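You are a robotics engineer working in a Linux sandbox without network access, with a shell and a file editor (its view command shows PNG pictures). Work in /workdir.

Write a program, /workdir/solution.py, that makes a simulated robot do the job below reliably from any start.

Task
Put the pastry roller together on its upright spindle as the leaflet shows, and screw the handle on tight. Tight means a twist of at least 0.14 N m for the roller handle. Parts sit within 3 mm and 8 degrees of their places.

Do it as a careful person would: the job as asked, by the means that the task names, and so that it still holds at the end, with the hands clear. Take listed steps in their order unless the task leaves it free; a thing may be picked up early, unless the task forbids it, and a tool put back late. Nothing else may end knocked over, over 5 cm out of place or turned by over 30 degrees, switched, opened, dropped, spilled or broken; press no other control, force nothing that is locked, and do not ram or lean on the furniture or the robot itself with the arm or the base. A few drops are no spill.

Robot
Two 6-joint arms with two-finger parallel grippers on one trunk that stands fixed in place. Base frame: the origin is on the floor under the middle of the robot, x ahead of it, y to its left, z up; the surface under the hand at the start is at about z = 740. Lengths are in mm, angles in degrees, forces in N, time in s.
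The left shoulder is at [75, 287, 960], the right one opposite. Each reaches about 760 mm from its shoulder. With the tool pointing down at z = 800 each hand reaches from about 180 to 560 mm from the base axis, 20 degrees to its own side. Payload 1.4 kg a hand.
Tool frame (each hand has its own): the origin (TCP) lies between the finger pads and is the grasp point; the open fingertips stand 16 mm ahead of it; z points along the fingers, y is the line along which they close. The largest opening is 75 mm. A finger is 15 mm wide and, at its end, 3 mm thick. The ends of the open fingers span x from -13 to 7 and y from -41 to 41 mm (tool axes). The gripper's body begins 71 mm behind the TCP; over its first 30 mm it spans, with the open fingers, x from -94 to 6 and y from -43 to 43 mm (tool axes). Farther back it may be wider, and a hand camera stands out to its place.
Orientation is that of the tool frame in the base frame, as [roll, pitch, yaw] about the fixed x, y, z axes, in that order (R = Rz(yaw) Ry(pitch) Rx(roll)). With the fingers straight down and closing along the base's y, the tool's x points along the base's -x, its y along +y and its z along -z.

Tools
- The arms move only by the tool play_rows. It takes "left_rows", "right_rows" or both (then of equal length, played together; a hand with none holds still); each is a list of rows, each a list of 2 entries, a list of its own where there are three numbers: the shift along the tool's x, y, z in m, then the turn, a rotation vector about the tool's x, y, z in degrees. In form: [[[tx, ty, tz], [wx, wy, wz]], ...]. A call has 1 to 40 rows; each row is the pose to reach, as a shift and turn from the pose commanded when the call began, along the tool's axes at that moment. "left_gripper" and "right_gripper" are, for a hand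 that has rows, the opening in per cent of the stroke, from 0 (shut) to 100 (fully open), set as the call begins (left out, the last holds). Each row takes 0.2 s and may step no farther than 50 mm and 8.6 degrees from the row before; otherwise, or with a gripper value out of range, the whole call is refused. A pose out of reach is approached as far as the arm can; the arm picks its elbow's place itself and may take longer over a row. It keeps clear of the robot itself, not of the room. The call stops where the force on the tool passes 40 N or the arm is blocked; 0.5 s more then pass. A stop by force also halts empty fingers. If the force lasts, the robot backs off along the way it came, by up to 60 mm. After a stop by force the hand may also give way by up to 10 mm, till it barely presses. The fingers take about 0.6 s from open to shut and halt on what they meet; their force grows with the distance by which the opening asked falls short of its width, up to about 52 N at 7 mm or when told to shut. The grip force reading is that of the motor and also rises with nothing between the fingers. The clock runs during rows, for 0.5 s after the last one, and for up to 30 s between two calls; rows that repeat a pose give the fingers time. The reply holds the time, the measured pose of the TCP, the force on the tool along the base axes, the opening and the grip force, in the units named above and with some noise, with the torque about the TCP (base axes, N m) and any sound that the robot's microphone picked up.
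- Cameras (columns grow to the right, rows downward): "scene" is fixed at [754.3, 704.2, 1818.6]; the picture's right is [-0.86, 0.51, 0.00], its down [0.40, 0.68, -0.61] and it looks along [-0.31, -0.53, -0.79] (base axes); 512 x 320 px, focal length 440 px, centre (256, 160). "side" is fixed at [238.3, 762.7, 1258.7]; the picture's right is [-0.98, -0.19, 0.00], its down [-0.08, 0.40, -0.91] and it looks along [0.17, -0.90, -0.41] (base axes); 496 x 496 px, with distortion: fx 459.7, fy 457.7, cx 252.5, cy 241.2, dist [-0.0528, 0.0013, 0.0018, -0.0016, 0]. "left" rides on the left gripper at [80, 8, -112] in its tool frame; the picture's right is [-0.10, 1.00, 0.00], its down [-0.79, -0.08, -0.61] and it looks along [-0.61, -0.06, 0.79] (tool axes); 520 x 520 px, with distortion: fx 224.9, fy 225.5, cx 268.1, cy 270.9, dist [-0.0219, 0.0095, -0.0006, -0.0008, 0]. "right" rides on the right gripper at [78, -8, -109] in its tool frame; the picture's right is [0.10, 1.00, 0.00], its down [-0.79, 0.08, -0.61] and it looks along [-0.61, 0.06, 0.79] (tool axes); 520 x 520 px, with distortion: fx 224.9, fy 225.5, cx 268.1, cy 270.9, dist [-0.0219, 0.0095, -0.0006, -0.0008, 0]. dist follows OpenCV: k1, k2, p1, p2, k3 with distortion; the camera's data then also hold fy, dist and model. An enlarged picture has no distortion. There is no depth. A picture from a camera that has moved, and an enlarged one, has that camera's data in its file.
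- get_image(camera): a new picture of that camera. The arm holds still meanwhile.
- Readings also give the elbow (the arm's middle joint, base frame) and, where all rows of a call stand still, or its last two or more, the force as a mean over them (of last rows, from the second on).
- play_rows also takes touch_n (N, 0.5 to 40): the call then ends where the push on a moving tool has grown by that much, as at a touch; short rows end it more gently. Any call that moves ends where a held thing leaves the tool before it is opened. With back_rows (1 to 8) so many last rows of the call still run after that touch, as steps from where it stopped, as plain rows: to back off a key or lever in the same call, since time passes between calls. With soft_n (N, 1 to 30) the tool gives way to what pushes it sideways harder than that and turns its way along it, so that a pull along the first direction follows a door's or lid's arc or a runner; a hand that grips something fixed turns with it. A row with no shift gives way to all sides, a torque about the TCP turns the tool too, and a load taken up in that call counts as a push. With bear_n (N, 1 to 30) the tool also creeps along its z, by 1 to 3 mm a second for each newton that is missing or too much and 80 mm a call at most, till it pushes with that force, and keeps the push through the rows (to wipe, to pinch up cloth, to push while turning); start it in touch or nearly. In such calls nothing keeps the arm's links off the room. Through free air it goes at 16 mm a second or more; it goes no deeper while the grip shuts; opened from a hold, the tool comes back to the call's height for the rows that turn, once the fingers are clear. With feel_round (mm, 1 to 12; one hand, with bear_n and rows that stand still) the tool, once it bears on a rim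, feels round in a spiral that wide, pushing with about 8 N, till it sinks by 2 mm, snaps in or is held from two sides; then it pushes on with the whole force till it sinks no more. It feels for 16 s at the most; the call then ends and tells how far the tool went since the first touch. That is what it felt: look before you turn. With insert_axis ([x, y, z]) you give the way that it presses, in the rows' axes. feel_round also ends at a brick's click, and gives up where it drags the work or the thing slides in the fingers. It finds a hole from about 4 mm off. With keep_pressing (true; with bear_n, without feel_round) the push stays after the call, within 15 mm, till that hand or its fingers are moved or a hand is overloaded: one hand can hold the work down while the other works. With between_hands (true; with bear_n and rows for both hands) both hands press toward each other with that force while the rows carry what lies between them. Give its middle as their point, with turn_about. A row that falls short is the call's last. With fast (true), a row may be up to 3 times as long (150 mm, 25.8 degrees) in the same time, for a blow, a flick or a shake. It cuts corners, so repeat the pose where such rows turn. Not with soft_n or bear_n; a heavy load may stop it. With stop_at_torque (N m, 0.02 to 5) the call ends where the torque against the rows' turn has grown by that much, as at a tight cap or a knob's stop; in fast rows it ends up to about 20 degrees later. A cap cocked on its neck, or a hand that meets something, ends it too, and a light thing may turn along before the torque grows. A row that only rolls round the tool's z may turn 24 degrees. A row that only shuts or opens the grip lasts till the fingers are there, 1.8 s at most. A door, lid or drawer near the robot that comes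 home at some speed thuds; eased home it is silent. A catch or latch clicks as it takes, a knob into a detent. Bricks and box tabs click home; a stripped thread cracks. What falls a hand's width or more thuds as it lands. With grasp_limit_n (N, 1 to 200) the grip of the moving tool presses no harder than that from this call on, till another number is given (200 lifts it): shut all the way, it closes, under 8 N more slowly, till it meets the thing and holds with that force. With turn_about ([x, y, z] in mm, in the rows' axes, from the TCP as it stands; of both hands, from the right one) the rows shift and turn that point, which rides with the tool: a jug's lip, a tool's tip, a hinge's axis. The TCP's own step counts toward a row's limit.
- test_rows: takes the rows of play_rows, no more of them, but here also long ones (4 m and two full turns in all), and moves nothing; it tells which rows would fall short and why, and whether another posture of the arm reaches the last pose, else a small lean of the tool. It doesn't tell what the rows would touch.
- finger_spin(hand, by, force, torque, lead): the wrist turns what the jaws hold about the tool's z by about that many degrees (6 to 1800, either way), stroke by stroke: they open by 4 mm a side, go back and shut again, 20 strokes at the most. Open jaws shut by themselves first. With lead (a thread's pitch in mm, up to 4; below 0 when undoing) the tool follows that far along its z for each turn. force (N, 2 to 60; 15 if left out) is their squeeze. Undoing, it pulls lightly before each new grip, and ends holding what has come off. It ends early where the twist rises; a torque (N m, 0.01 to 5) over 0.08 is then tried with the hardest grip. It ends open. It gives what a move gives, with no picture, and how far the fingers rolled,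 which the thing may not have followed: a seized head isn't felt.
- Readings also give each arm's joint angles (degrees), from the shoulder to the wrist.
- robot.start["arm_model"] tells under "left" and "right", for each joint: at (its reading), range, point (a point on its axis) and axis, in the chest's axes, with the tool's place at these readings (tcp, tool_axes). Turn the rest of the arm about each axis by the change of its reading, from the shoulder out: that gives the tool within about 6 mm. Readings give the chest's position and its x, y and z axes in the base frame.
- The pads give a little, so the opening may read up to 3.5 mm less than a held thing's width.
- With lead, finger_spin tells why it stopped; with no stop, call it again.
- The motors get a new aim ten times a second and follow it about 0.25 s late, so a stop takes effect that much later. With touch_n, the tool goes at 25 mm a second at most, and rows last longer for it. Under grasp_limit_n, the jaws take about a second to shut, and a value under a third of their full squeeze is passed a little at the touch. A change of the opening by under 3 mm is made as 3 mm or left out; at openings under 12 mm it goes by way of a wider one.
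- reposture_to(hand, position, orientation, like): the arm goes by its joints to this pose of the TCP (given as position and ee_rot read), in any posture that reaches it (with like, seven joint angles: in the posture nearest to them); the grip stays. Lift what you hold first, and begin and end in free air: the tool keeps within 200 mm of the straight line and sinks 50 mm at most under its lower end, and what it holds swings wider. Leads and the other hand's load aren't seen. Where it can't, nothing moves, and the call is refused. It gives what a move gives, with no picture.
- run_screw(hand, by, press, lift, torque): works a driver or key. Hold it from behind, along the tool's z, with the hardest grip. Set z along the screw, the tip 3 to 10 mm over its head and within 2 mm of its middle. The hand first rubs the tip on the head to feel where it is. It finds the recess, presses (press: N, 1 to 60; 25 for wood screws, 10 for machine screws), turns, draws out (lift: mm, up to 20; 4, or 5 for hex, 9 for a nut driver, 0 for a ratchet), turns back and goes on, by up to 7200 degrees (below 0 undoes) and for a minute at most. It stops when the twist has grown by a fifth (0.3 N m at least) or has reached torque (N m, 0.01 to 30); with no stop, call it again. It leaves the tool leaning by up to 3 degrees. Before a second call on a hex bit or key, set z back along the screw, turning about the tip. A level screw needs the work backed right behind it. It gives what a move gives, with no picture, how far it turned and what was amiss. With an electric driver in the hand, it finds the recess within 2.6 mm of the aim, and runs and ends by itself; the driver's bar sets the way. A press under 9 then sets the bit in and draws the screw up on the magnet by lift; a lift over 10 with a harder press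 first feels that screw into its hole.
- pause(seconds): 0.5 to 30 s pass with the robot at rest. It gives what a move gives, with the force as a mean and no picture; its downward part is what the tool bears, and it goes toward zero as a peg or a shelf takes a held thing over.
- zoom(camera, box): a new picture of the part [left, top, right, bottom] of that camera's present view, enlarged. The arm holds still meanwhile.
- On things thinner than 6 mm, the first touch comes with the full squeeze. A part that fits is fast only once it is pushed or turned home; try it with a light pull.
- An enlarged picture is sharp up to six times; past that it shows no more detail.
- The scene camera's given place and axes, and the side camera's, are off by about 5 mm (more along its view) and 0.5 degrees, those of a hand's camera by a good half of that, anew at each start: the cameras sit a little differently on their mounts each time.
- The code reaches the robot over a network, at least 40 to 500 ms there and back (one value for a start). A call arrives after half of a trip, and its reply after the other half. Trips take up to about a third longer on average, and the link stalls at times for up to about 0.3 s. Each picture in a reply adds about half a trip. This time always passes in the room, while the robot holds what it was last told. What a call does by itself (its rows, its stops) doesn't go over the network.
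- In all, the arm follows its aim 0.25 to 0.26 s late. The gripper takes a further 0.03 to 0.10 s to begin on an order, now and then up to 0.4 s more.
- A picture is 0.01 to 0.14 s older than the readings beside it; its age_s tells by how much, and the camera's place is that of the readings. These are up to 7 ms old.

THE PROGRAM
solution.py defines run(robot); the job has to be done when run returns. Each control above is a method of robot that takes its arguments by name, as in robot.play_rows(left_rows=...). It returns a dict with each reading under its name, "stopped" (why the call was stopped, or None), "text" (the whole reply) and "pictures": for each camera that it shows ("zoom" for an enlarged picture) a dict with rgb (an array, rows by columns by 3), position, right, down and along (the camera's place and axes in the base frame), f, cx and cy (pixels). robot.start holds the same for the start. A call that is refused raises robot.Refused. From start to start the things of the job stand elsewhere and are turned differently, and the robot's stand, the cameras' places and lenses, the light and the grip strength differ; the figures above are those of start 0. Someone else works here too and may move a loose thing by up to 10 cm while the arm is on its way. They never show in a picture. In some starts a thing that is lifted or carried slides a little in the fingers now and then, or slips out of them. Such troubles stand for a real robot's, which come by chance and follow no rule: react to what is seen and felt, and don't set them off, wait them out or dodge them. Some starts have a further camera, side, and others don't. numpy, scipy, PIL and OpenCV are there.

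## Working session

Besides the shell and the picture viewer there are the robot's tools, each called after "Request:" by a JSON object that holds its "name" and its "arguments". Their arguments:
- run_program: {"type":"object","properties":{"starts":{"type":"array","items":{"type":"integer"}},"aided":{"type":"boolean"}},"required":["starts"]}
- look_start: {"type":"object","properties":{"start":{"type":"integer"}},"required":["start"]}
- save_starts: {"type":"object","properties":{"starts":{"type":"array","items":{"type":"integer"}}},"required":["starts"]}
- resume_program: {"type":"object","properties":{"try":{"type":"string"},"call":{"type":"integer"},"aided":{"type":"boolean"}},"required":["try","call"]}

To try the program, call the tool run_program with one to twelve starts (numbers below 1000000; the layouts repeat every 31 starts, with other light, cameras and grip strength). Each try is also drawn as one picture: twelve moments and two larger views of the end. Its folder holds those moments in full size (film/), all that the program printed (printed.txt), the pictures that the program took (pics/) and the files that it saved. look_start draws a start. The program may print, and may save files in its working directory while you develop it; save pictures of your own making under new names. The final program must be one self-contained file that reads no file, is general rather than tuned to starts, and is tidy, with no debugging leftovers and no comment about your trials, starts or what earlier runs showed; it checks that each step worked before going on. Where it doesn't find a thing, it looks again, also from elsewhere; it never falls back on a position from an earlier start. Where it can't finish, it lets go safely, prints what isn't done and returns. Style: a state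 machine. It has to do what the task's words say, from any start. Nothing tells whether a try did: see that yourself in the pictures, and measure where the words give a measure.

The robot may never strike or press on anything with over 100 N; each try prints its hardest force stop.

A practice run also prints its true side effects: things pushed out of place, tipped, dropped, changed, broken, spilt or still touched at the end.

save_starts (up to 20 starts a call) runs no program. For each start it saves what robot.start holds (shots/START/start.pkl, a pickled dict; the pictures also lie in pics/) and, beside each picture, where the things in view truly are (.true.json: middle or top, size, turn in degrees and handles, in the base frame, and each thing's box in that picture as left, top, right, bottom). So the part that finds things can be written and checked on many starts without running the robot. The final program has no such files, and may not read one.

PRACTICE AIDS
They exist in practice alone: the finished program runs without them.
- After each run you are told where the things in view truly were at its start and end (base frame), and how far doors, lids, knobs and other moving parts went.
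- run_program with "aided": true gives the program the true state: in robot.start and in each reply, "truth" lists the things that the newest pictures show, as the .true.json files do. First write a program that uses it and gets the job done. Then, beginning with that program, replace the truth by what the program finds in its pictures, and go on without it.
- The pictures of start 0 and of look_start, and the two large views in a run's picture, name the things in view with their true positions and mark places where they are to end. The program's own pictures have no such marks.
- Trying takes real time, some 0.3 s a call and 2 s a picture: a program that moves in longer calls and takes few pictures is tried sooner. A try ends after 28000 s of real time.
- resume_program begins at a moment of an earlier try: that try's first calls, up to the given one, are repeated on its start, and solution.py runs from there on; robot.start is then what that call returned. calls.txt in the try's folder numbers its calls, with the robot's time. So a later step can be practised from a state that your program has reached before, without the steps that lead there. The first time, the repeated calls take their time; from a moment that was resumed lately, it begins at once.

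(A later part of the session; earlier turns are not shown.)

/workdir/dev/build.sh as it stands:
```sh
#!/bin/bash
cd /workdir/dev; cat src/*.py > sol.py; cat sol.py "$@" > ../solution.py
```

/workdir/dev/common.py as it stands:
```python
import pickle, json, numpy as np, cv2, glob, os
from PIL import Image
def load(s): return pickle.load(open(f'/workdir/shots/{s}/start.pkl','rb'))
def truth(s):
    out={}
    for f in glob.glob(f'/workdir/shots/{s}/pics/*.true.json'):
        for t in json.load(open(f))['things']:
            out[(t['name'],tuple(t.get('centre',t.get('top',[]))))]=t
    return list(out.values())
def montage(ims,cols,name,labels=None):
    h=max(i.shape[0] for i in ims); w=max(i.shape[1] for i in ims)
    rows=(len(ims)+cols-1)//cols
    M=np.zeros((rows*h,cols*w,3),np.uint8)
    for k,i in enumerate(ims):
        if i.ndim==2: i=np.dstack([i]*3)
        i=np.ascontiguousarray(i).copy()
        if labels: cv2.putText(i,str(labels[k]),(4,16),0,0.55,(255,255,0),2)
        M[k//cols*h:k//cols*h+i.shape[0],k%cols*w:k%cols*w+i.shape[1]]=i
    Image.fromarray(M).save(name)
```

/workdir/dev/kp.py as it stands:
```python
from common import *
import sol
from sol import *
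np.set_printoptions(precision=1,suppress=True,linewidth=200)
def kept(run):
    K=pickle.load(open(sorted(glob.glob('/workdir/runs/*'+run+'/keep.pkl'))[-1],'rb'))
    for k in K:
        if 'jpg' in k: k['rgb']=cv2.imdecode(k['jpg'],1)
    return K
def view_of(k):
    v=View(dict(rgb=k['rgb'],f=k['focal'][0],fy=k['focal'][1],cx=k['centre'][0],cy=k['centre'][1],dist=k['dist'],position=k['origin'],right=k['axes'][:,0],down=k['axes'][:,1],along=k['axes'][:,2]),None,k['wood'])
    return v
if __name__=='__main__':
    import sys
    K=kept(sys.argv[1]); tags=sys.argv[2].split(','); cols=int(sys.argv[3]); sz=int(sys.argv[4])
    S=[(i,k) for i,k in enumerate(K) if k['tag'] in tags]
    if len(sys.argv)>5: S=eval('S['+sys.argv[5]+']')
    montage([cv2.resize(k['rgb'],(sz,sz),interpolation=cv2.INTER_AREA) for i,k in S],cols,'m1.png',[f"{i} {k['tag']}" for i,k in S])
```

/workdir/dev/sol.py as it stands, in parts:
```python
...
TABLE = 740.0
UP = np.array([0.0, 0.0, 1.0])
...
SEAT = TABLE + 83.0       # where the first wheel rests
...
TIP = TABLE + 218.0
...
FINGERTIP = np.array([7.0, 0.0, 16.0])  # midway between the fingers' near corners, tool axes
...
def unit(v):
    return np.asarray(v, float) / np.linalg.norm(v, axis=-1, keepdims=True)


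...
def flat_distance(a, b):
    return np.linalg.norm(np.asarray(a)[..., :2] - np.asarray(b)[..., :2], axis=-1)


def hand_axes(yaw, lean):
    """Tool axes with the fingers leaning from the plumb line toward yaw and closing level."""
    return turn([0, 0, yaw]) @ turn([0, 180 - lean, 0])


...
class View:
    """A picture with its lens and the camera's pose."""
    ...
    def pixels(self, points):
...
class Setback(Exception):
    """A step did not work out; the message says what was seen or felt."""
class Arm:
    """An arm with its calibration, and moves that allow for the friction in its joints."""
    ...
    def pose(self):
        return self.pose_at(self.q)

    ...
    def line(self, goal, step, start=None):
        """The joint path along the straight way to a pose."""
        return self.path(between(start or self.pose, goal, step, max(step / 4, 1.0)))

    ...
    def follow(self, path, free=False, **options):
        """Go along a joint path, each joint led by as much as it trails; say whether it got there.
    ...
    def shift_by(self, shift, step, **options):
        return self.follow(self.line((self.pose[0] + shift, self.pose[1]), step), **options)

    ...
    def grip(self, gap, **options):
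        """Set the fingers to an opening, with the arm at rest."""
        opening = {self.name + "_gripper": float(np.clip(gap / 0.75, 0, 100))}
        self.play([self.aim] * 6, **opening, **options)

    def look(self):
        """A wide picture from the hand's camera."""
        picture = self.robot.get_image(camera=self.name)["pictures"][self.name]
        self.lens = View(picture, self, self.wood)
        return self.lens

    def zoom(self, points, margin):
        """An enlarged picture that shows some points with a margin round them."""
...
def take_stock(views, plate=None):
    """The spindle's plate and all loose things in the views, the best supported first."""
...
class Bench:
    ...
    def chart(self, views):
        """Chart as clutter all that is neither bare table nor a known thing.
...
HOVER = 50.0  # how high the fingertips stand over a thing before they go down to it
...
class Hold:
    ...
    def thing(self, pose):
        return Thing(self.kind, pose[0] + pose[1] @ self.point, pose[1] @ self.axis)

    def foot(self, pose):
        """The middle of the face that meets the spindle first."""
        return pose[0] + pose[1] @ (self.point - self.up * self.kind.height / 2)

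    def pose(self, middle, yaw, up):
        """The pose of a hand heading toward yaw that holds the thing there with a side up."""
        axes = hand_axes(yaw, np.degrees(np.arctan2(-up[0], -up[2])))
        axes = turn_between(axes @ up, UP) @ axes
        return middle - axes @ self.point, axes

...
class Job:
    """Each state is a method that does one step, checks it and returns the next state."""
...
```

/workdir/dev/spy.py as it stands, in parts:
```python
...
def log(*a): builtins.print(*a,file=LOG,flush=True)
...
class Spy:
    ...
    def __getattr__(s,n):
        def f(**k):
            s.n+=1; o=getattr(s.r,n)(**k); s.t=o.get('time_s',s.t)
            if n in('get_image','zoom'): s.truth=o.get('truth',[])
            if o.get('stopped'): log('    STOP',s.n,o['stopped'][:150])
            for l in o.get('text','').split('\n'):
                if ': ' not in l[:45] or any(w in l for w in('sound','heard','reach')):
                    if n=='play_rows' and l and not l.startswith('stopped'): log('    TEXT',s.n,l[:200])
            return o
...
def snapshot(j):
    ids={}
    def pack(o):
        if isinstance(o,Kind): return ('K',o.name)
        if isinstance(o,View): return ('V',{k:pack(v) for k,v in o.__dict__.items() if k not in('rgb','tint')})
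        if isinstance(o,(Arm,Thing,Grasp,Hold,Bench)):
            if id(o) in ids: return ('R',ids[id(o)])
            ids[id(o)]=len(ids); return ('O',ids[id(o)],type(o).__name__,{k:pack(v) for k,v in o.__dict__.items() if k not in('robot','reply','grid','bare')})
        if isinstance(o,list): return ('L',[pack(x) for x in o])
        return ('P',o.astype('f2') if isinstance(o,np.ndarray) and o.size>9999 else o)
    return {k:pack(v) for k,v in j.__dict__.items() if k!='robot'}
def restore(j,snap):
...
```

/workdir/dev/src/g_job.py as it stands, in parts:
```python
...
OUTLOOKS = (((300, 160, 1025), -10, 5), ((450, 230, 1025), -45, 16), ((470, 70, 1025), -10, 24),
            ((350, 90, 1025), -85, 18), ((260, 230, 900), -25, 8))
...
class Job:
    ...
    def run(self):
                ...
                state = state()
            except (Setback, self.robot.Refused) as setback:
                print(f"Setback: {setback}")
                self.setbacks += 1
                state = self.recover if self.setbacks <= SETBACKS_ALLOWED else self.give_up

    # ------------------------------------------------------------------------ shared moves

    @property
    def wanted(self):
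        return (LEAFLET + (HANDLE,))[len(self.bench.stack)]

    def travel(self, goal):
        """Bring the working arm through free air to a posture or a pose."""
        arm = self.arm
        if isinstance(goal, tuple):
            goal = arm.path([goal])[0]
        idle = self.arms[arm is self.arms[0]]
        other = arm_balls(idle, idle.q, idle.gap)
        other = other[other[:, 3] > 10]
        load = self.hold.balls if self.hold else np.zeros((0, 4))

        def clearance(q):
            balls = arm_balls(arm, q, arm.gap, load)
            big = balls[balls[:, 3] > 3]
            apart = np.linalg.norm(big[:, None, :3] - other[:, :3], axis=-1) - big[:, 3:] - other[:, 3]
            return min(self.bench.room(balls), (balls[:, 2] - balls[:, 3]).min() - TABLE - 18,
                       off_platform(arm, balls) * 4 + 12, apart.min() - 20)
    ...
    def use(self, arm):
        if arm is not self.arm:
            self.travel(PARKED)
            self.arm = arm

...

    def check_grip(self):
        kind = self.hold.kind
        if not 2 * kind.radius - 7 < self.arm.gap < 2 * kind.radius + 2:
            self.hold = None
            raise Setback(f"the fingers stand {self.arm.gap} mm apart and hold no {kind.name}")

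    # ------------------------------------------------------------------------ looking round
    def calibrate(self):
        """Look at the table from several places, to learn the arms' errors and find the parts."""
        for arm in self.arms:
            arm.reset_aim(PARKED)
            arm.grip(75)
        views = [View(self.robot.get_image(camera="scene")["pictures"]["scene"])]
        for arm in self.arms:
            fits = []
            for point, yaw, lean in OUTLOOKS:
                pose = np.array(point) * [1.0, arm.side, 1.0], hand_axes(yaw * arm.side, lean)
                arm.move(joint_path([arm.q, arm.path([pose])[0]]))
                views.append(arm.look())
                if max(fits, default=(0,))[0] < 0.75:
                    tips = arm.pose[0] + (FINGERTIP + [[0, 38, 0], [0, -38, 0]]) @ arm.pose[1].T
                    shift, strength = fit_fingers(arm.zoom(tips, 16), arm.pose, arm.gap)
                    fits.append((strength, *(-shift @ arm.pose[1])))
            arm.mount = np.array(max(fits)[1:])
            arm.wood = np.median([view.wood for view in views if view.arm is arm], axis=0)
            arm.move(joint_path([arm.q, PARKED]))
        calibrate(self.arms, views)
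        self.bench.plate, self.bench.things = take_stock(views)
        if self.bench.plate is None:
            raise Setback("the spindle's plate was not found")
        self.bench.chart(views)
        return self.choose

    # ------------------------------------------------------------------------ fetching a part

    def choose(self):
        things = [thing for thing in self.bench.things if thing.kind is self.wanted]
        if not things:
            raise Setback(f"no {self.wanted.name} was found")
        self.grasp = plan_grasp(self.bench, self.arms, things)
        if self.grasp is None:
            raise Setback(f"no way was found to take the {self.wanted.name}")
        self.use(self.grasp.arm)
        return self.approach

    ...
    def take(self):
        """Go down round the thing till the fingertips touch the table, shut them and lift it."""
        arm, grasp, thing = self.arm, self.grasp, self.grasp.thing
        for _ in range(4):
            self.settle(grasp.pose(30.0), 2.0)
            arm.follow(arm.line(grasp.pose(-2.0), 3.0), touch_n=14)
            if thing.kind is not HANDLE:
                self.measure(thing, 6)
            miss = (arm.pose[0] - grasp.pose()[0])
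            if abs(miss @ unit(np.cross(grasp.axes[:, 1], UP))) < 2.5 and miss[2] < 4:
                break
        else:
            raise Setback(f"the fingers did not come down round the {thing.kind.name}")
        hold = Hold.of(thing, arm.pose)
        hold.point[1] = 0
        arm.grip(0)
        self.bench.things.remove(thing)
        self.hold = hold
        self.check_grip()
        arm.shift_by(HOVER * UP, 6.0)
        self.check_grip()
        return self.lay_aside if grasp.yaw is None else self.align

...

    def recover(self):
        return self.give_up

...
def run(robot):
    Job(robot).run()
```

View /workdir/dev/m1.png

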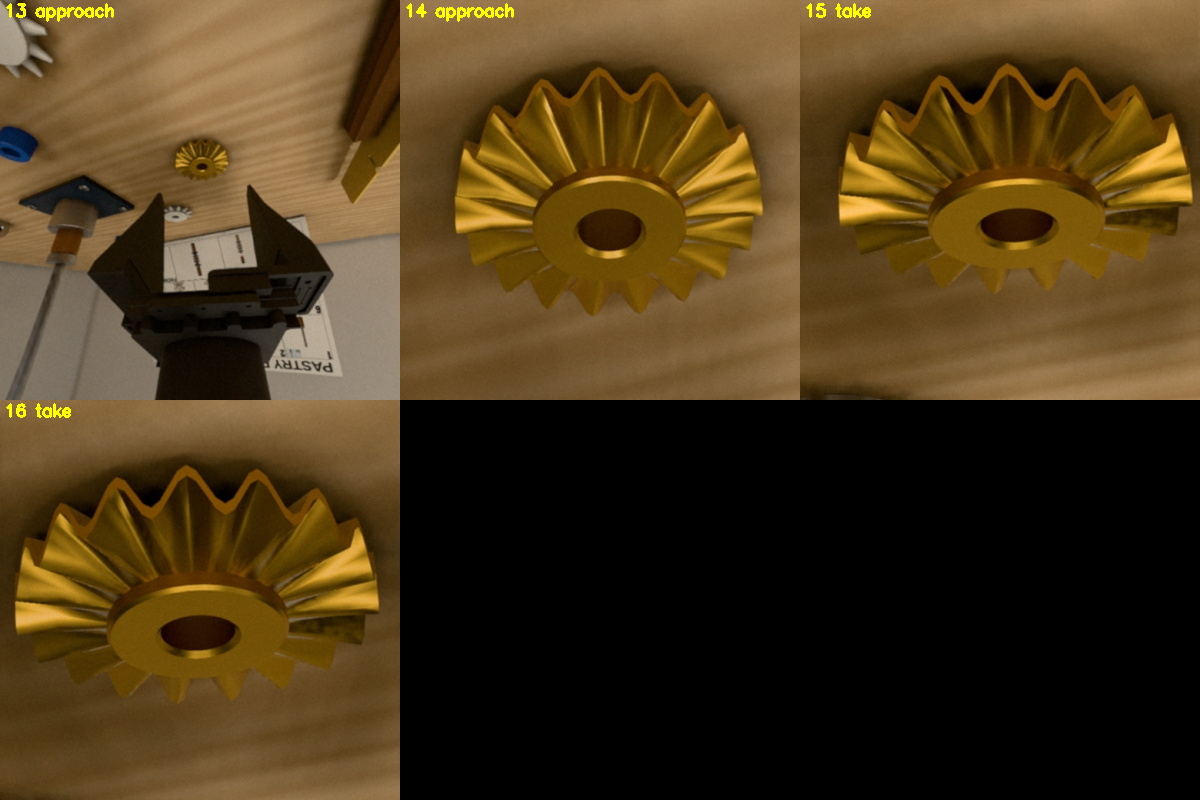

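View /workdir/runs/017_start0/film.png

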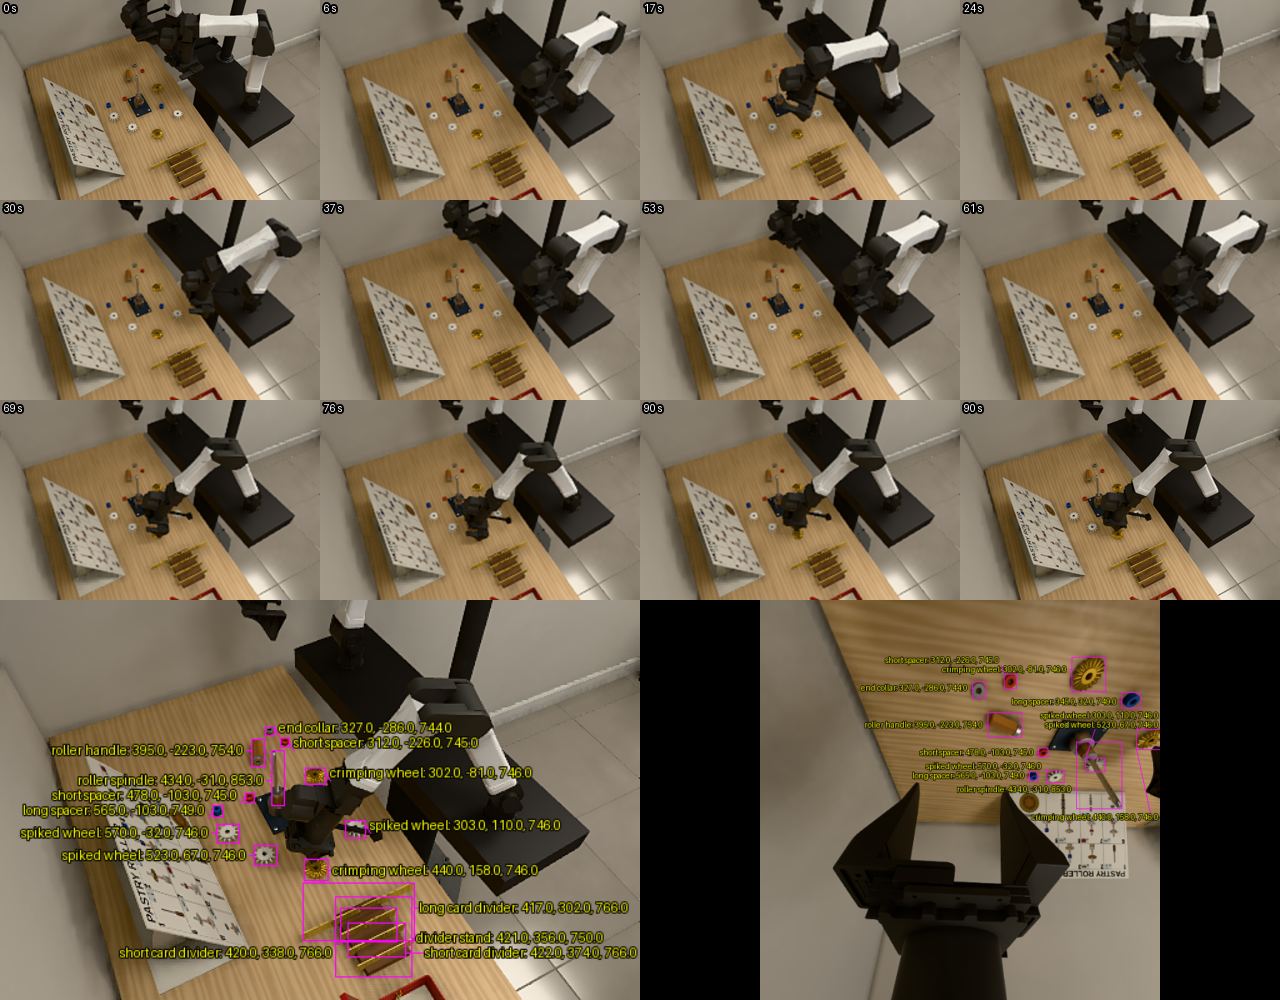

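```bash
cd /workdir/runs/017_start0; tail -12 calls.txt | cut -c1-250; ls film; cat /workdir/dev/p8.py
```

```text
33 65.4 s play_rows
34 65.6 s get_image
35 65.8 s zoom
36 69.4 s play_rows
37 72.9 s play_rows
38 76.4 s play_rows
39 76.6 s zoom
40 80.8 s play_rows
41 84.5 s play_rows
42 84.6 s zoom
43 87.0 s play_rows
44 89.7 s play_rows
00_0s.png
01_6s.png
02_17s.png
03_24s.png
04_30s.png
05_37s.png
06_53s.png
07_61s.png
08_69s.png
09_76s.png
10_90s.png
11_90s.png
import pickle
np.set_printoptions(precision=1,suppress=True,linewidth=200)
LOG=open('log.txt','w'); KEEP=[]
def log(*a): print(*a,file=LOG,flush=True)
def keep(tag,v,**k):
    a=v.arm; KEEP.append(dict(tag=tag,rgb=v.rgb,focal=v.focal,centre=v.centre,dist=v.dist,given=v.given,origin=v.origin,axes=v.axes,wood=v.wood,name=a and a.name,pose=a and a.pose,read=a and a.read,gap=a and a.gap,**k))
class Spy:
    def __init__(s,r): s.r=r; s.start=r.start; s.truth=[]; s.Refused=r.Refused
    def __getattr__(s,n):
        def f(**k):
            o=getattr(s.r,n)(**k)
            if n in('get_image','zoom'): s.truth=o.get('truth',[])
            if o.get('stopped'): log('STOP',n,o['stopped'])
            return o
        return f
SURVEY=[((300,160,1025),-10,5),((450,230,1025),-45,16),((470,70,1025),-10,24),((350,90,1025),-85,18),((260,230,900),-25,8)]
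def tr(robot,name,near):
    c=[np.array(t['centre'],float) for t in robot.truth if t['name']==name]
    return min(c,key=lambda p:np.linalg.norm(p-near)) if c else np.full(3,np.nan)
def go(a,q): a.follow(joint_path([a.q,q])); a.learn()
def exact(a,pose,tol=0.7,tries=5):
    q=a.joints_for(pose); d=np.array([1.5,-1.5,2,-2,2,-2.])
    for k in range(tries):
        a.follow([a.q+(q+d-a.q)*t for t in(.5,1)]+[q+d*(1-(i+1)/5) for i in range(5)]); a.learn()
        e=a.pose[0]-pose[0]
        if np.linalg.norm(e[:2])<tol and abs(e[2])<1.5: break
    return e
def survey(robot):
    arms=[Arm(robot,h) for h in('left','right')]
    park=lambda a:a.joints_for((np.array([300,a.side*330,1020.]),hand_axes(0,15)))
    for a in arms: a.reset_aim(park(a))
    views=[View(robot.get_image(camera='scene')['pictures']['scene'])]; keep('scene',views[0],truth=robot.truth)
    for a in arms:
        for p,yaw,lean in SURVEY:
            go(a,a.joints_for((np.array(p)*[1,a.side,1.],hand_axes(yaw*a.side,lean)))); views.append(a.look()); keep('survey',views[-1],truth=robot.truth)
        keep('fingers',a.zoom(a.pose[0]+np.array([[7,-41,16],[7,41,16]])@a.pose[1].T,12))
        go(a,park(a))
    calibrate(arms,views); b=Bench(); b.plate,b.things=take_stock(views); b.chart(views)
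    log([(a.offsets,a.shift) for a in arms],len(b.things),b.plate.point)
    cv2.imwrite('clutter.png',np.clip(b.clutter*6,0,255).astype('u1')[::-1,::-1])
    return arms,b,park
def run(robot):
    robot=Spy(robot)
    try: main(robot)
    finally: pickle.dump(KEEP,open('keep.pkl','wb'))
def main(robot):
    arms,b,park=survey(robot)
    for n,kind in enumerate([CRIMPER,LONG,SPIKED,SHORT,COLLAR]):
        c=[(flat_distance(t.point,arm_root(a.side))+b.room(np.array([[*t.point,0]]),t)*-0.2,t,a) for t in b.things if t.kind is kind and t.point[0]>310 for a in arms]
        if not c: continue
        _,t,a=min(c,key=lambda x:x[0]); lean=32
        R=hand_axes(heading(t.point-arm_root(a.side)),lean); f=level_direction(heading(t.point-arm_root(a.side)))
        G=t.point*[1,1,0]+TABLE*UP-2*f-R@FINGERTIP
        if a.joints_for((G,R)) is None: log('skip',kind.name); continue
        gap=min(75,2*kind.radius+24); a.grip(gap)
        go(a,a.joints_for((G+140*UP-40*f,R))); go(a,a.joints_for((G+45*UP,R)))
        v=a.look(); keep('hover',v,kind=kind.name,truth=robot.truth)
        s=min((x for x in find_things(v) if x.kind is kind),key=lambda x:flat_distance(x.point,t.point))
        log(kind.name,a.name,'hover moved',s.point-t.point); G=G+(s.point-t.point)
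        keep('hoverzoom',a.zoom([s.point],kind.radius*1.8),kind=kind.name)
        a.follow(a.line((G+25*UP,R),8)); a.follow(a.line((G-7*UP,R),4)); log(' touch',a.pose[0]-G,a.force)
        keep('touch',a.zoom([s.point],kind.radius*2.3),kind=kind.name)
        a.grip(0); log(' gap',a.gap,a.pose[0]-G,a.reply[a.name+'_grip_force'])
        local=(s.point+(a.pose[0]-G)*UP-a.pose[0])@a.pose[1]
        keep('closed',a.zoom([s.point],kind.radius*2.3),kind=kind.name)
        a.follow(a.line((G+40*UP,R),8)); b.things.remove(t)
        yaw=heading(b.plate.point-arm_root(a.side)); R=hand_axes(yaw,lean); f=level_direction(yaw)
        at=lambda P:(P+kind.height/2*UP-R@local,R)
        go(a,a.joints_for((a.pose[0]*[1,1,0]+1000*UP-60*unit((a.pose[0]-arm_root(a.side))*[1,1,0]),a.pose[1])) if a.joints_for((a.pose[0]*[1,1,0]+1000*UP-60*unit((a.pose[0]-arm_root(a.side))*[1,1,0]),a.pose[1])) is not None else park(a))
        S=b.on_spindle(TIP+25); go(a,a.joints_for(at(S)))
        for k in range(2):
            v=a.zoom([a.pose[0]+a.pose[1]@local,b.on_spindle(TIP-25)],kind.radius*2)
            ring=tr(robot,kind.name,S); sp=tr(robot,'roller spindle',S); keep('above',v,kind=kind.name,truth=robot.truth,local=local)
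            log(' ring-tip',ring-sp-[0,0,105+kind.height/2],'gap',a.gap)
            now=a.pose[0]+a.pose[1]@local-kind.height/2*UP
            S=now-(ring-sp-[0,0,105+kind.height/2])+20*UP; log('  exact',exact(a,at(S)))
        off=[0,1.5,2.5,0,3.5][n]*f
        if off.any(): log('  off exact',exact(a,at(S+off)))
        a.follow(a.line(at(S+off-34*UP),2)); e=a.pose[0]-at(S)[0]; log(' down',e@[f,np.cross(UP,f),UP]@np.eye(3) if 0 else np.array([f,np.cross(UP,f),UP])@e,a.force)
        v=a.zoom([a.pose[0]+a.pose[1]@local],kind.radius*2.5); keep('down',v,kind=kind.name); log(' ring-tip',tr(robot,kind.name,S)-tr(robot,'roller spindle',S)-[0,0,105+kind.height/2])
        if e[2]>-27:
            old=a.aim; a.play([a.aim]*4,bear_n=8,feel_round=5,insert_axis=(a.aim[1].T@-UP).tolist()); log(a.reply['text'][-500:].replace('\n',' '))
            e=a.pose[0]-at(S)[0]; log(' felt',np.array([f,np.cross(UP,f),UP])@e,a.force,a.gap); a.aim=forward(a.side,a.q+a.lag[a.forth,range(6)])
        here=a.pose[0]+a.pose[1]@local-kind.height/2*UP
        low=max(b.top+5,TIP-70); a.follow(a.line(at(here*[1,1,0]+(low+S[2]-20-TIP)*UP),5)); log(' low',a.pose[0]-at(S)[0],a.force)
        a.grip(gap); log(a.reply.get('sound'),[l for l in a.reply['text'].split('\n') if 'ound' in l or 'heard' in l])
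        a.follow(a.line((a.pose[0]-70*f+10*UP,R),10)); v=a.look(); keep('after',v); log(' rests',tr(robot,kind.name,b.on_spindle(b.top)),tr(robot,'roller spindle',S))
        b.stack.append(kind); a.follow(a.line((a.pose[0]*[1,1,0]+1000*UP,R),30)); a.reset_aim(a.q); go(a,park(a))
```

```bash
cd /workdir/dev && python - <<'E'
s=open('spy.py').read()
s=s.replace("if n=='play_rows' and l and not l.startswith('stopped')","if n=='play_rows' and l and not l.startswith('stopped') and 'allow a turn' not in l")
open('spy.py','w').write(s)
E
cat > q1.py <<'E'
RESUME=('017_start0',35,'take')
def sidezoom(j,p,r=45,cam='side'):
    v=View(j.robot.get_image(camera=cam)['pictures'][cam]); KEEP.pop(); c=v.pixels(p); return View(j.robot.zoom(camera=cam,box=np.r_[c-r,c+r].tolist())['pictures']['zoom'])
_grip=Arm.grip
def g(s,gap,**k):
    j=JOB[0]
    if gap==0: log('before',s.pose[0]+s.pose[1]@FINGERTIP,s.reply[s.name+'_contact_force'],j.grasp.thing.point)
    _grip(s,gap,**k)
    if gap==0:
        log('after',s.pose[0]+s.pose[1]@FINGERTIP,s.reply[s.name+'_contact_force'],s.gap,s.reply[s.name+'_grip_force'])
        s.zoom([j.grasp.thing.point],36); sidezoom(j,j.grasp.thing.point,30)
        for k in range(3):
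            s.shift_by(10*UP,4.); log('up',s.pose[0]+s.pose[1]@FINGERTIP,s.gap); s.zoom([s.pose[0]+s.pose[1]@FINGERTIP],36); sidezoom(j,j.grasp.thing.point+10*UP,30)
        raise SystemExit
Arm.grip=g
Job.align=lambda s:None
E
sed -i 's/raise SystemExit/raise Setback("probe")/' q1.py; ./build.sh spy.py q1.py
```

```text
(no output)
```

Request:
{"name": "resume_program", "arguments": {"try": "017_start0", "call": 35, "aided": true}}

```text
start 0: the program crashed; ended at 66 s after 0 calls; force stops 0; side effects: none; picture: runs/018_start0/film.png
truly, at the start (base frame, mm): crimping wheel middle [302.0, -81.0, 746.0], turned -143.0 degrees; long spacer middle [345.0, 32.0, 749.0], turned 100.0 degrees; spiked wheel middle [570.0, -32.0, 746.0], turned -45.0 degrees; short spacer middle [312.0, -226.0, 745.0], turned -35.0 degrees; spiked wheel middle [523.0, 67.0, 746.0], turned -76.0 degrees; short spacer middle [478.0, -103.0, 745.0], turned -49.0 degrees; spiked wheel middle [303.0, 110.0, 746.0], turned -160.0 degrees; long spacer middle [565.0, -103.0, 749.0], turned 113.0 degrees; crimping wheel middle [441.0, 155.0, 746.0], turned -119.0 degrees; end collar middle [327.0, -286.0, 744.0], turned 49.0 degrees; roller handle middle [395.0, -223.0, 754.0], turned -113.0 degrees; roller spindle middle [434.0, -31.0, 853.0], turned -94.0 degrees; long card divider middle [417.0, 302.0, 766.0], turned -4.0 degrees; short card divider middle [420.0, 338.0, 766.0], turned -4.0 degrees; divider stand middle [421.0, 356.0, 750.0], turned -94.0 degrees; short card divider middle [422.0, 374.0, 766.0], turned -4.0 degrees
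truly, at the end (base frame, mm): crimping wheel middle [302.0, -81.0, 746.0], turned -143.0 degrees; long spacer middle [345.0, 32.0, 749.0], turned 100.0 degrees; spiked wheel middle [570.0, -32.0, 746.0], turned -45.0 degrees; short spacer middle [312.0, -226.0, 745.0], turned -35.0 degrees; spiked wheel middle [523.0, 67.0, 746.0], turned -76.0 degrees; short spacer middle [478.0, -103.0, 745.0], turned -49.0 degrees; spiked wheel middle [303.0, 110.0, 746.0], turned -160.0 degrees; long spacer middle [565.0, -103.0, 749.0], turned 113.0 degrees; crimping wheel middle [441.0, 155.0, 746.0], turned -119.0 degrees; end collar middle [327.0, -286.0, 744.0], turned 49.0 degrees; roller handle middle [395.0, -223.0, 754.0], turned -113.0 degrees; long card divider middle [417.0, 302.0, 766.0], turned -4.0 degrees; short card divider middle [420.0, 338.0, 766.0], turned -4.0 degrees; roller spindle middle [434.0, -31.0, 853.0], turned -94.0 degrees; divider stand middle [421.0, 356.0, 750.0], turned -94.0 degrees; short card divider middle [422.0, 374.0, 766.0], turned -4.0 degrees
Traceback (most recent call last):
  File "solution.py", line 1457, in run
    j.run()
    ~~~~~^^
  File "solution.py", line 1119, in run
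    state = state()
  File "solution.py", line 1396, in g
    pickle.dump((s.robot.n,name,{k:v for k,v in snapshot(s).items()}),SNAP); SNAP.flush()
    ~~~~~~~~~~~^^^^^^^^^^^^^^^^^^^^^^^^^^^^^^^^^^^^^^^^^^^^^^^^^^^^^^^^^^^^
_pickle.PicklingError: Can't pickle <class '<run_path>.Job'>: import of module '<run_path>' failed
```

```bash
cd /workdir/dev && sed -i "s/for k,v in j.__dict__.items() if k!='robot'}/for k,v in j.__dict__.items() if k!='robot' and not callable(v)}/" spy.py && ./build.sh spy.py q1.py
```

```text
(no output)
```

Request:
{"name": "resume_program", "arguments": {"try": "017_start0", "call": 35, "aided": true}}

```text
start 0: the program ran to its end; ended at 96 s after 23 calls; force stops 0; side effects: roller crimp is still touched; picture: runs/019_start0/film.png
truly, at the start (base frame, mm): crimping wheel middle [302.0, -81.0, 746.0], turned -143.0 degrees; long spacer middle [345.0, 32.0, 749.0], turned 100.0 degrees; spiked wheel middle [570.0, -32.0, 746.0], turned -45.0 degrees; short spacer middle [312.0, -226.0, 745.0], turned -35.0 degrees; spiked wheel middle [523.0, 67.0, 746.0], turned -76.0 degrees; short spacer middle [478.0, -103.0, 745.0], turned -49.0 degrees; spiked wheel middle [303.0, 110.0, 746.0], turned -160.0 degrees; long spacer middle [565.0, -103.0, 749.0], turned 113.0 degrees; crimping wheel middle [441.0, 155.0, 746.0], turned -119.0 degrees; end collar middle [327.0, -286.0, 744.0], turned 49.0 degrees; roller handle middle [395.0, -223.0, 754.0], turned -113.0 degrees; roller spindle middle [434.0, -31.0, 853.0], turned -94.0 degrees; long card divider middle [417.0, 302.0, 766.0], turned -4.0 degrees; short card divider middle [420.0, 338.0, 766.0], turned -4.0 degrees; divider stand middle [421.0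, 356.0, 750.0], turned -94.0 degrees; short card divider middle [422.0, 374.0, 766.0], turned -4.0 degrees
truly, at the end (base frame, mm): crimping wheel middle [302.0, -81.0, 746.0], turned -143.0 degrees; long spacer middle [345.0, 32.0, 749.0], turned 100.0 degrees; spiked wheel middle [570.0, -32.0, 746.0], turned -45.0 degrees; short spacer middle [312.0, -226.0, 745.0], turned -35.0 degrees; spiked wheel middle [523.0, 67.0, 746.0], turned -76.0 degrees; short spacer middle [478.0, -103.0, 745.0], turned -49.0 degrees; spiked wheel middle [303.0, 110.0, 746.0], turned -160.0 degrees; long spacer middle [565.0, -103.0, 749.0], turned 113.0 degrees; crimping wheel middle [431.0, 156.0, 753.0], turned -124.0 degrees; end collar middle [327.0, -286.0, 744.0], turned 49.0 degrees; roller handle middle [395.0, -223.0, 754.0], turned -113.0 degrees; long card divider middle [417.0, 302.0, 766.0], turned -4.0 degrees; short card divider middle [420.0, 338.0, 766.0], turned -4.0 degrees; roller spindle middle [434.0, -31.0, 853.0], turned -94.0 degrees; divider stand middle [421.0, 356.0, 750.0], turned -94.0 degrees; short card divider middle [422.0, 374.0, 766.0], turned -4.0 degrees
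Setback: probe
```

```bash
cd /workdir/dev && cat ../runs/019_start0/log.txt; python kp.py 019_start0 take 4 330 "[2:]" 2>/dev/null || python kp.py 019_start0 take 4 330 "2:"
```

```text
take call 35 t 0
    settle 2 [-1.  -0.3  0. ]
    fit_ring #0 moved [ 3.2  1.1 -3.1] axis [ 0.2  0.5 57.3] s 0.66
    settle 1 [-0.7 -0.5  1.2]
    fit_ring #1 moved [-1.3 -0.1  0.5] axis [ 0.7  0.5 57.3] s 0.64
before [440.3 151.8 740.6] [-0.3, -0.6, 4.1] [442.6 151.8 746. ]
after [441.2 151.  740.7] [-2.0, 0.0, 4.5] 50.4 51.6
up [438.2 152.2 743.4] 50.4
up [435.  153.  746.2] 50.4
up [431.9 153.6 748.8] 49.5
PRINT Setback: probe
recover call 58 t 95
give_up call 58 t 95
END 37 s real 10 pics
```

View /workdir/dev/m1.png

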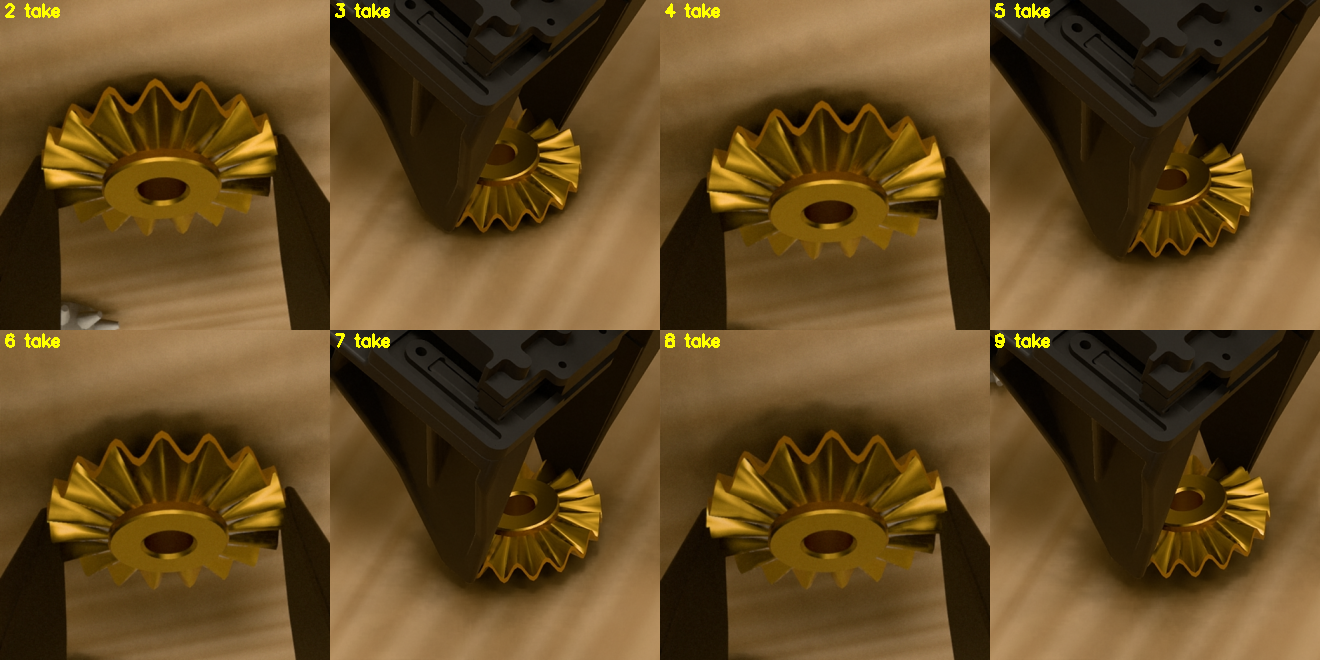

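```bash
cd /workdir/dev && python - <<'E'
s=open('src/g_job.py').read()
old=s[s.index("    def recover(self):"):s.index("def run(robot):")]
new='''    # ------------------------------------------------------------------------ setbacks

    def back_off(self):
        """Bring the hand into free air: back from the spindle, or up from the table."""
        arm = self.arm
        point, axes = arm.pose
        if self.bench.plate and flat_distance(point, self.bench.plate.point) < 50 and point[2] > SEAT:
            if self.hold:
                arm.shift_by(max(TIP + 30 - self.hold.foot(arm.pose)[2], 0) * UP, 3.0, touch_n=20)
            else:
                arm.shift_by(58 * unit(np.cross(UP, axes[:, 1])) + 8 * UP, 4.0, touch_n=20)
        elif point[2] < TABLE + 70:
            arm.shift_by((TABLE + 75 - point[2]) * UP, 4.0, touch_n=20)

    def recover(self):
        """Get clear, and put down what is still in the fingers."""
        arm = self.arm
        if self.hold and not self.gripping:
            self.hold = None
        if not self.hold and arm.gap < 70:
            arm.grip(min(max(arm.gap, 22) + 20, 75))
        self.back_off()
        return self.lay_aside if self.hold else self.survey

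    def give_up(self):
        return None


'''
s=s.replace(old,new)
s=s.replace('''    def check_grip(self):
        kind = self.hold.kind
        if not 2 * kind.radius - 7 < self.arm.gap < 2 * kind.radius + 2:
            self.hold = None
            raise Setback(f"the fingers stand {self.arm.gap} mm apart and hold no {kind.name}")
''','''    @property
    def gripping(self):
        return -7.5 < self.arm.gap - 2 * self.hold.kind.radius < 2

    def check_grip(self):
        if not self.gripping:
            raise Setback(f"the fingers stand {self.arm.gap} mm apart and hold no {self.hold.kind.name}")

    def lift(self):
        point, axes = self.arm.pose
        self.arm.follow(self.arm.line((point + (HOVER + 5) * UP, axes), 6.0), free=True)
''')
s=s.replace("arm.shift_by(HOVER * UP, 6.0)","self.lift()")
s=s.replace('''        self.bench.chart(views)
        return self.choose
''','''        self.bench.chart(views)
        return self.choose

    def survey(self):
        """Look over the table again, with both hands, for what still lies there."""
        views = []
        for arm in sorted(self.arms, key=lambda arm: arm is not self.arm):
            self.use(arm)
            for point, yaw, lean in OUTLOOKS:
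                self.travel((np.array(point) * [1.0, arm.side, 1.0], hand_axes(yaw * arm.side, lean)))
                views.append(arm.look())
        self.bench.things = take_stock(views, self.bench.plate)[1]
        return self.choose
''')
open('src/g_job.py','w').write(s)
E
./build.sh spy.py
```

```text
(no output)
```

Request:
{"name": "run_program", "arguments": {"starts": [0,2,6], "aided": true}}

```text
start 0: the program ran to its end; ended at 1180 s after 476 calls; force stops 0; side effects: roller dock on the floor; picture: runs/020_start0/film.png
truly, at the start (base frame, mm): crimping wheel middle [302.0, -81.0, 746.0], turned -143.0 degrees; long spacer middle [345.0, 32.0, 749.0], turned 100.0 degrees; spiked wheel middle [570.0, -32.0, 746.0], turned -45.0 degrees; short spacer middle [312.0, -226.0, 745.0], turned -35.0 degrees; spiked wheel middle [523.0, 67.0, 746.0], turned -76.0 degrees; short spacer middle [478.0, -103.0, 745.0], turned -49.0 degrees; spiked wheel middle [303.0, 110.0, 746.0], turned -160.0 degrees; long spacer middle [565.0, -103.0, 749.0], turned 113.0 degrees; crimping wheel middle [441.0, 155.0, 746.0], turned -119.0 degrees; end collar middle [327.0, -286.0, 744.0], turned 49.0 degrees; roller handle middle [395.0, -223.0, 754.0], turned -113.0 degrees; roller spindle middle [434.0, -31.0, 853.0], turned -94.0 degrees; long card divider middle [417.0, 302.0, 766.0], turned -4.0 degrees; short card divider middle [420.0, 338.0, 766.0], turned -4.0 degrees; divider stand middle [421.0, 356.0, 750.0], turned -94.0 degrees; short card divider middle [422.0, 374.0, 766.0], turned -4.0 degrees
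truly, at the end (base frame, mm): 
Setback: the left arm can't reach that way
Setback: the left arm can't reach that way
Setback: the left arm can't reach that way
Setback: the left arm can't reach that way
Setback: the left arm can't reach that way
Setback: the right arm was held up: stopped in row 1 (right hand): the held thing left the tool; the commanded pose is now the measured one
Setback: no spiked wheel was found
Setback: no spiked wheel was found
Setback: no spiked wheel was found
Setback: no spiked wheel was found
Setback: no spiked wheel was found
Setback: no spiked wheel was found
Setback: no spiked wheel was found
Setback: no spiked wheel was found
Setback: no spiked wheel was found

start 2: the program ran to its end; ended at 609 s after 235 calls; force stops 0; side effects: none; picture: runs/020_start2/film.png
truly, at the start (base frame, mm): crimping wheel middle [310.0, 3.0, 746.0], turned 60.0 degrees; long spacer middle [480.0, 148.0, 749.0], turned -96.0 degrees; spiked wheel middle [467.0, 37.0, 746.0], turned 58.0 degrees; short spacer middle [381.0, -317.0, 745.0], turned 141.0 degrees; spiked wheel middle [374.0, 147.0, 746.0], turned 130.0 degrees; short spacer middle [487.0, -67.0, 745.0], turned 166.0 degrees; spiked wheel middle [281.0, -100.0, 746.0], turned 71.0 degrees; long spacer middle [343.0, -385.0, 749.0], turned 57.0 degrees; crimping wheel middle [467.0, -205.0, 746.0], turned 28.0 degrees; end collar middle [587.0, -162.0, 744.0], turned -116.0 degrees; roller handle middle [291.0, -288.0, 754.0], turned -124.0 degrees; short card divider middle [348.0, 367.0, 766.0], turned 2.0 degrees; roller spindle middle [407.0, -70.0, 853.0], turned -88.0 degrees; short card divider middle [349.0, 331.0, 766.0], turned 2.0 degrees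; mooncake tin lid middle [461.0, 583.0, 851.0], turned to 112.0 degrees (shut 0.0, open 112.0); short card divider middle [351.0, 295.0, 766.0], turned 2.0 degrees
truly, at the end (base frame, mm): crimping wheel middle [407.0, -70.0, 829.0], turned 44.0 degrees; long spacer middle [406.0, -70.0, 917.0], turned -128.0 degrees; spiked wheel middle [407.0, -70.0, 902.0], turned 43.0 degrees; spiked wheel middle [406.0, -70.0, 881.0], turned 112.0 degrees; short spacer middle [407.0, -70.0, 891.0], turned 159.0 degrees; spiked wheel middle [407.0, -70.0, 859.0], turned 62.0 degrees; long spacer middle [407.0, -70.0, 844.0], turned 105.0 degrees; crimping wheel middle [407.0, -70.0, 932.0], turned 48.0 degrees; end collar middle [407.0, -70.0, 943.0], turned -100.0 degrees; roller handle middle [291.0, -288.0, 754.0], turned -124.0 degrees; roller spindle middle [407.0, -70.0, 853.0], turned -88.0 degrees; short card divider middle [349.0, 331.0, 766.0], turned 2.0 degrees; short card divider middle [351.0, 295.0, 766.0], turned 2.0 degrees; short card divider middle [348.0, 367.0, 766.0], turned 2.0 degrees; long card divider middle [352.0, 259.0, 766.0], turned 2.0 degrees; divider stand middle [350.0, 313.0, 750.0], turned -88.0 degrees
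truly, parts that move: mooncake tin lid turns from 0 (shut) to 112 (open) degrees: 112 at the start, 112 to 112 on the way, 112 at the end

start 6: the program ran to its end; ended at 1599 s after 608 calls; force stops 0; side effects: none; picture: runs/020_start6/film.png
truly, at the start (base frame, mm): crimping wheel middle [342.0, 56.0, 746.0], turned 103.0 degrees; long spacer middle [392.0, -239.0, 749.0], turned -173.0 degrees; spiked wheel middle [379.0, 198.0, 746.0], turned -168.0 degrees; short spacer middle [520.0, 114.0, 745.0], turned 104.0 degrees; spiked wheel middle [589.0, -214.0, 746.0], turned -89.0 degrees; short spacer middle [436.0, -321.0, 745.0], turned -32.0 degrees; spiked wheel middle [337.0, -51.0, 746.0], turned 13.0 degrees; long spacer middle [652.0, -206.0, 749.0], turned -152.0 degrees; crimping wheel middle [393.0, -140.0, 746.0], turned 78.0 degrees; end collar middle [564.0, -31.0, 744.0], turned -94.0 degrees; roller handle middle [626.0, -117.0, 754.0], turned 59.0 degrees; roller spindle middle [470.0, -64.0, 853.0], turned -88.0 degrees; long card divider middle [420.0, 266.0, 766.0], turned 2.0 degrees; short card divider middle [419.0, 302.0, 766.0], turned 2.0 degrees; divider stand middle [419.0, 320.0, 750.0], turned -88.0 degrees; short card divider middle [418.0, 337.0, 766.0], turned 2.0 degrees
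truly, at the end (base frame, mm): crimping wheel middle [470.0, -65.0, 932.0], turned 79.0 degrees; long spacer middle [470.0, -64.0, 844.0], turned -146.0 degrees; spiked wheel middle [470.0, -64.0, 902.0], turned 165.0 degrees; short spacer middle [470.0, -64.0, 891.0], turned 84.0 degrees; spiked wheel middle [470.0, -64.0, 881.0], turned -70.0 degrees; short spacer middle [470.0, -64.0, 870.0], turned -4.0 degrees; spiked wheel middle [470.0, -64.0, 859.0], turned -3.0 degrees; long spacer middle [470.0, -64.0, 917.0], turned -131.0 degrees; crimping wheel middle [470.0, -64.0, 829.0], turned 81.0 degrees; end collar middle [564.0, -31.0, 744.0], turned -94.0 degrees; roller handle middle [626.0, -117.0, 754.0], turned 59.0 degrees; roller spindle middle [470.0, -64.0, 853.0], turned -88.0 degrees; leaflet middle [804.0, -117.0, 873.0], turned -92.0 degrees; long card divider middle [420.0, 266.0, 766.0], turned 2.0 degrees; short card divider middle [419.0, 302.0, 766.0], turned 2.0 degrees; divider stand middle [419.0, 320.0, 750.0], turned -88.0 degrees
Setback: the end collar is not where it was seen
Setback: the end collar is not where it was seen
Setback: the end collar is not where it was seen
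Setback: the end collar is not where it was seen
Setback: the end collar is not where it was seen
Setback: the end collar is not where it was seen
Setback: the end collar is not where it was seen
Setback: the end collar is not where it was seen
Setback: the end collar is not where it was seen
Setback: the end collar is not where it was seen
Setback: the end collar is not where it was seen
Setback: the end collar is not where it was seen
Setback: the end collar is not where it was seen
Setback: the end collar is not where it was seen
Setback: the end collar is not where it was seen
```

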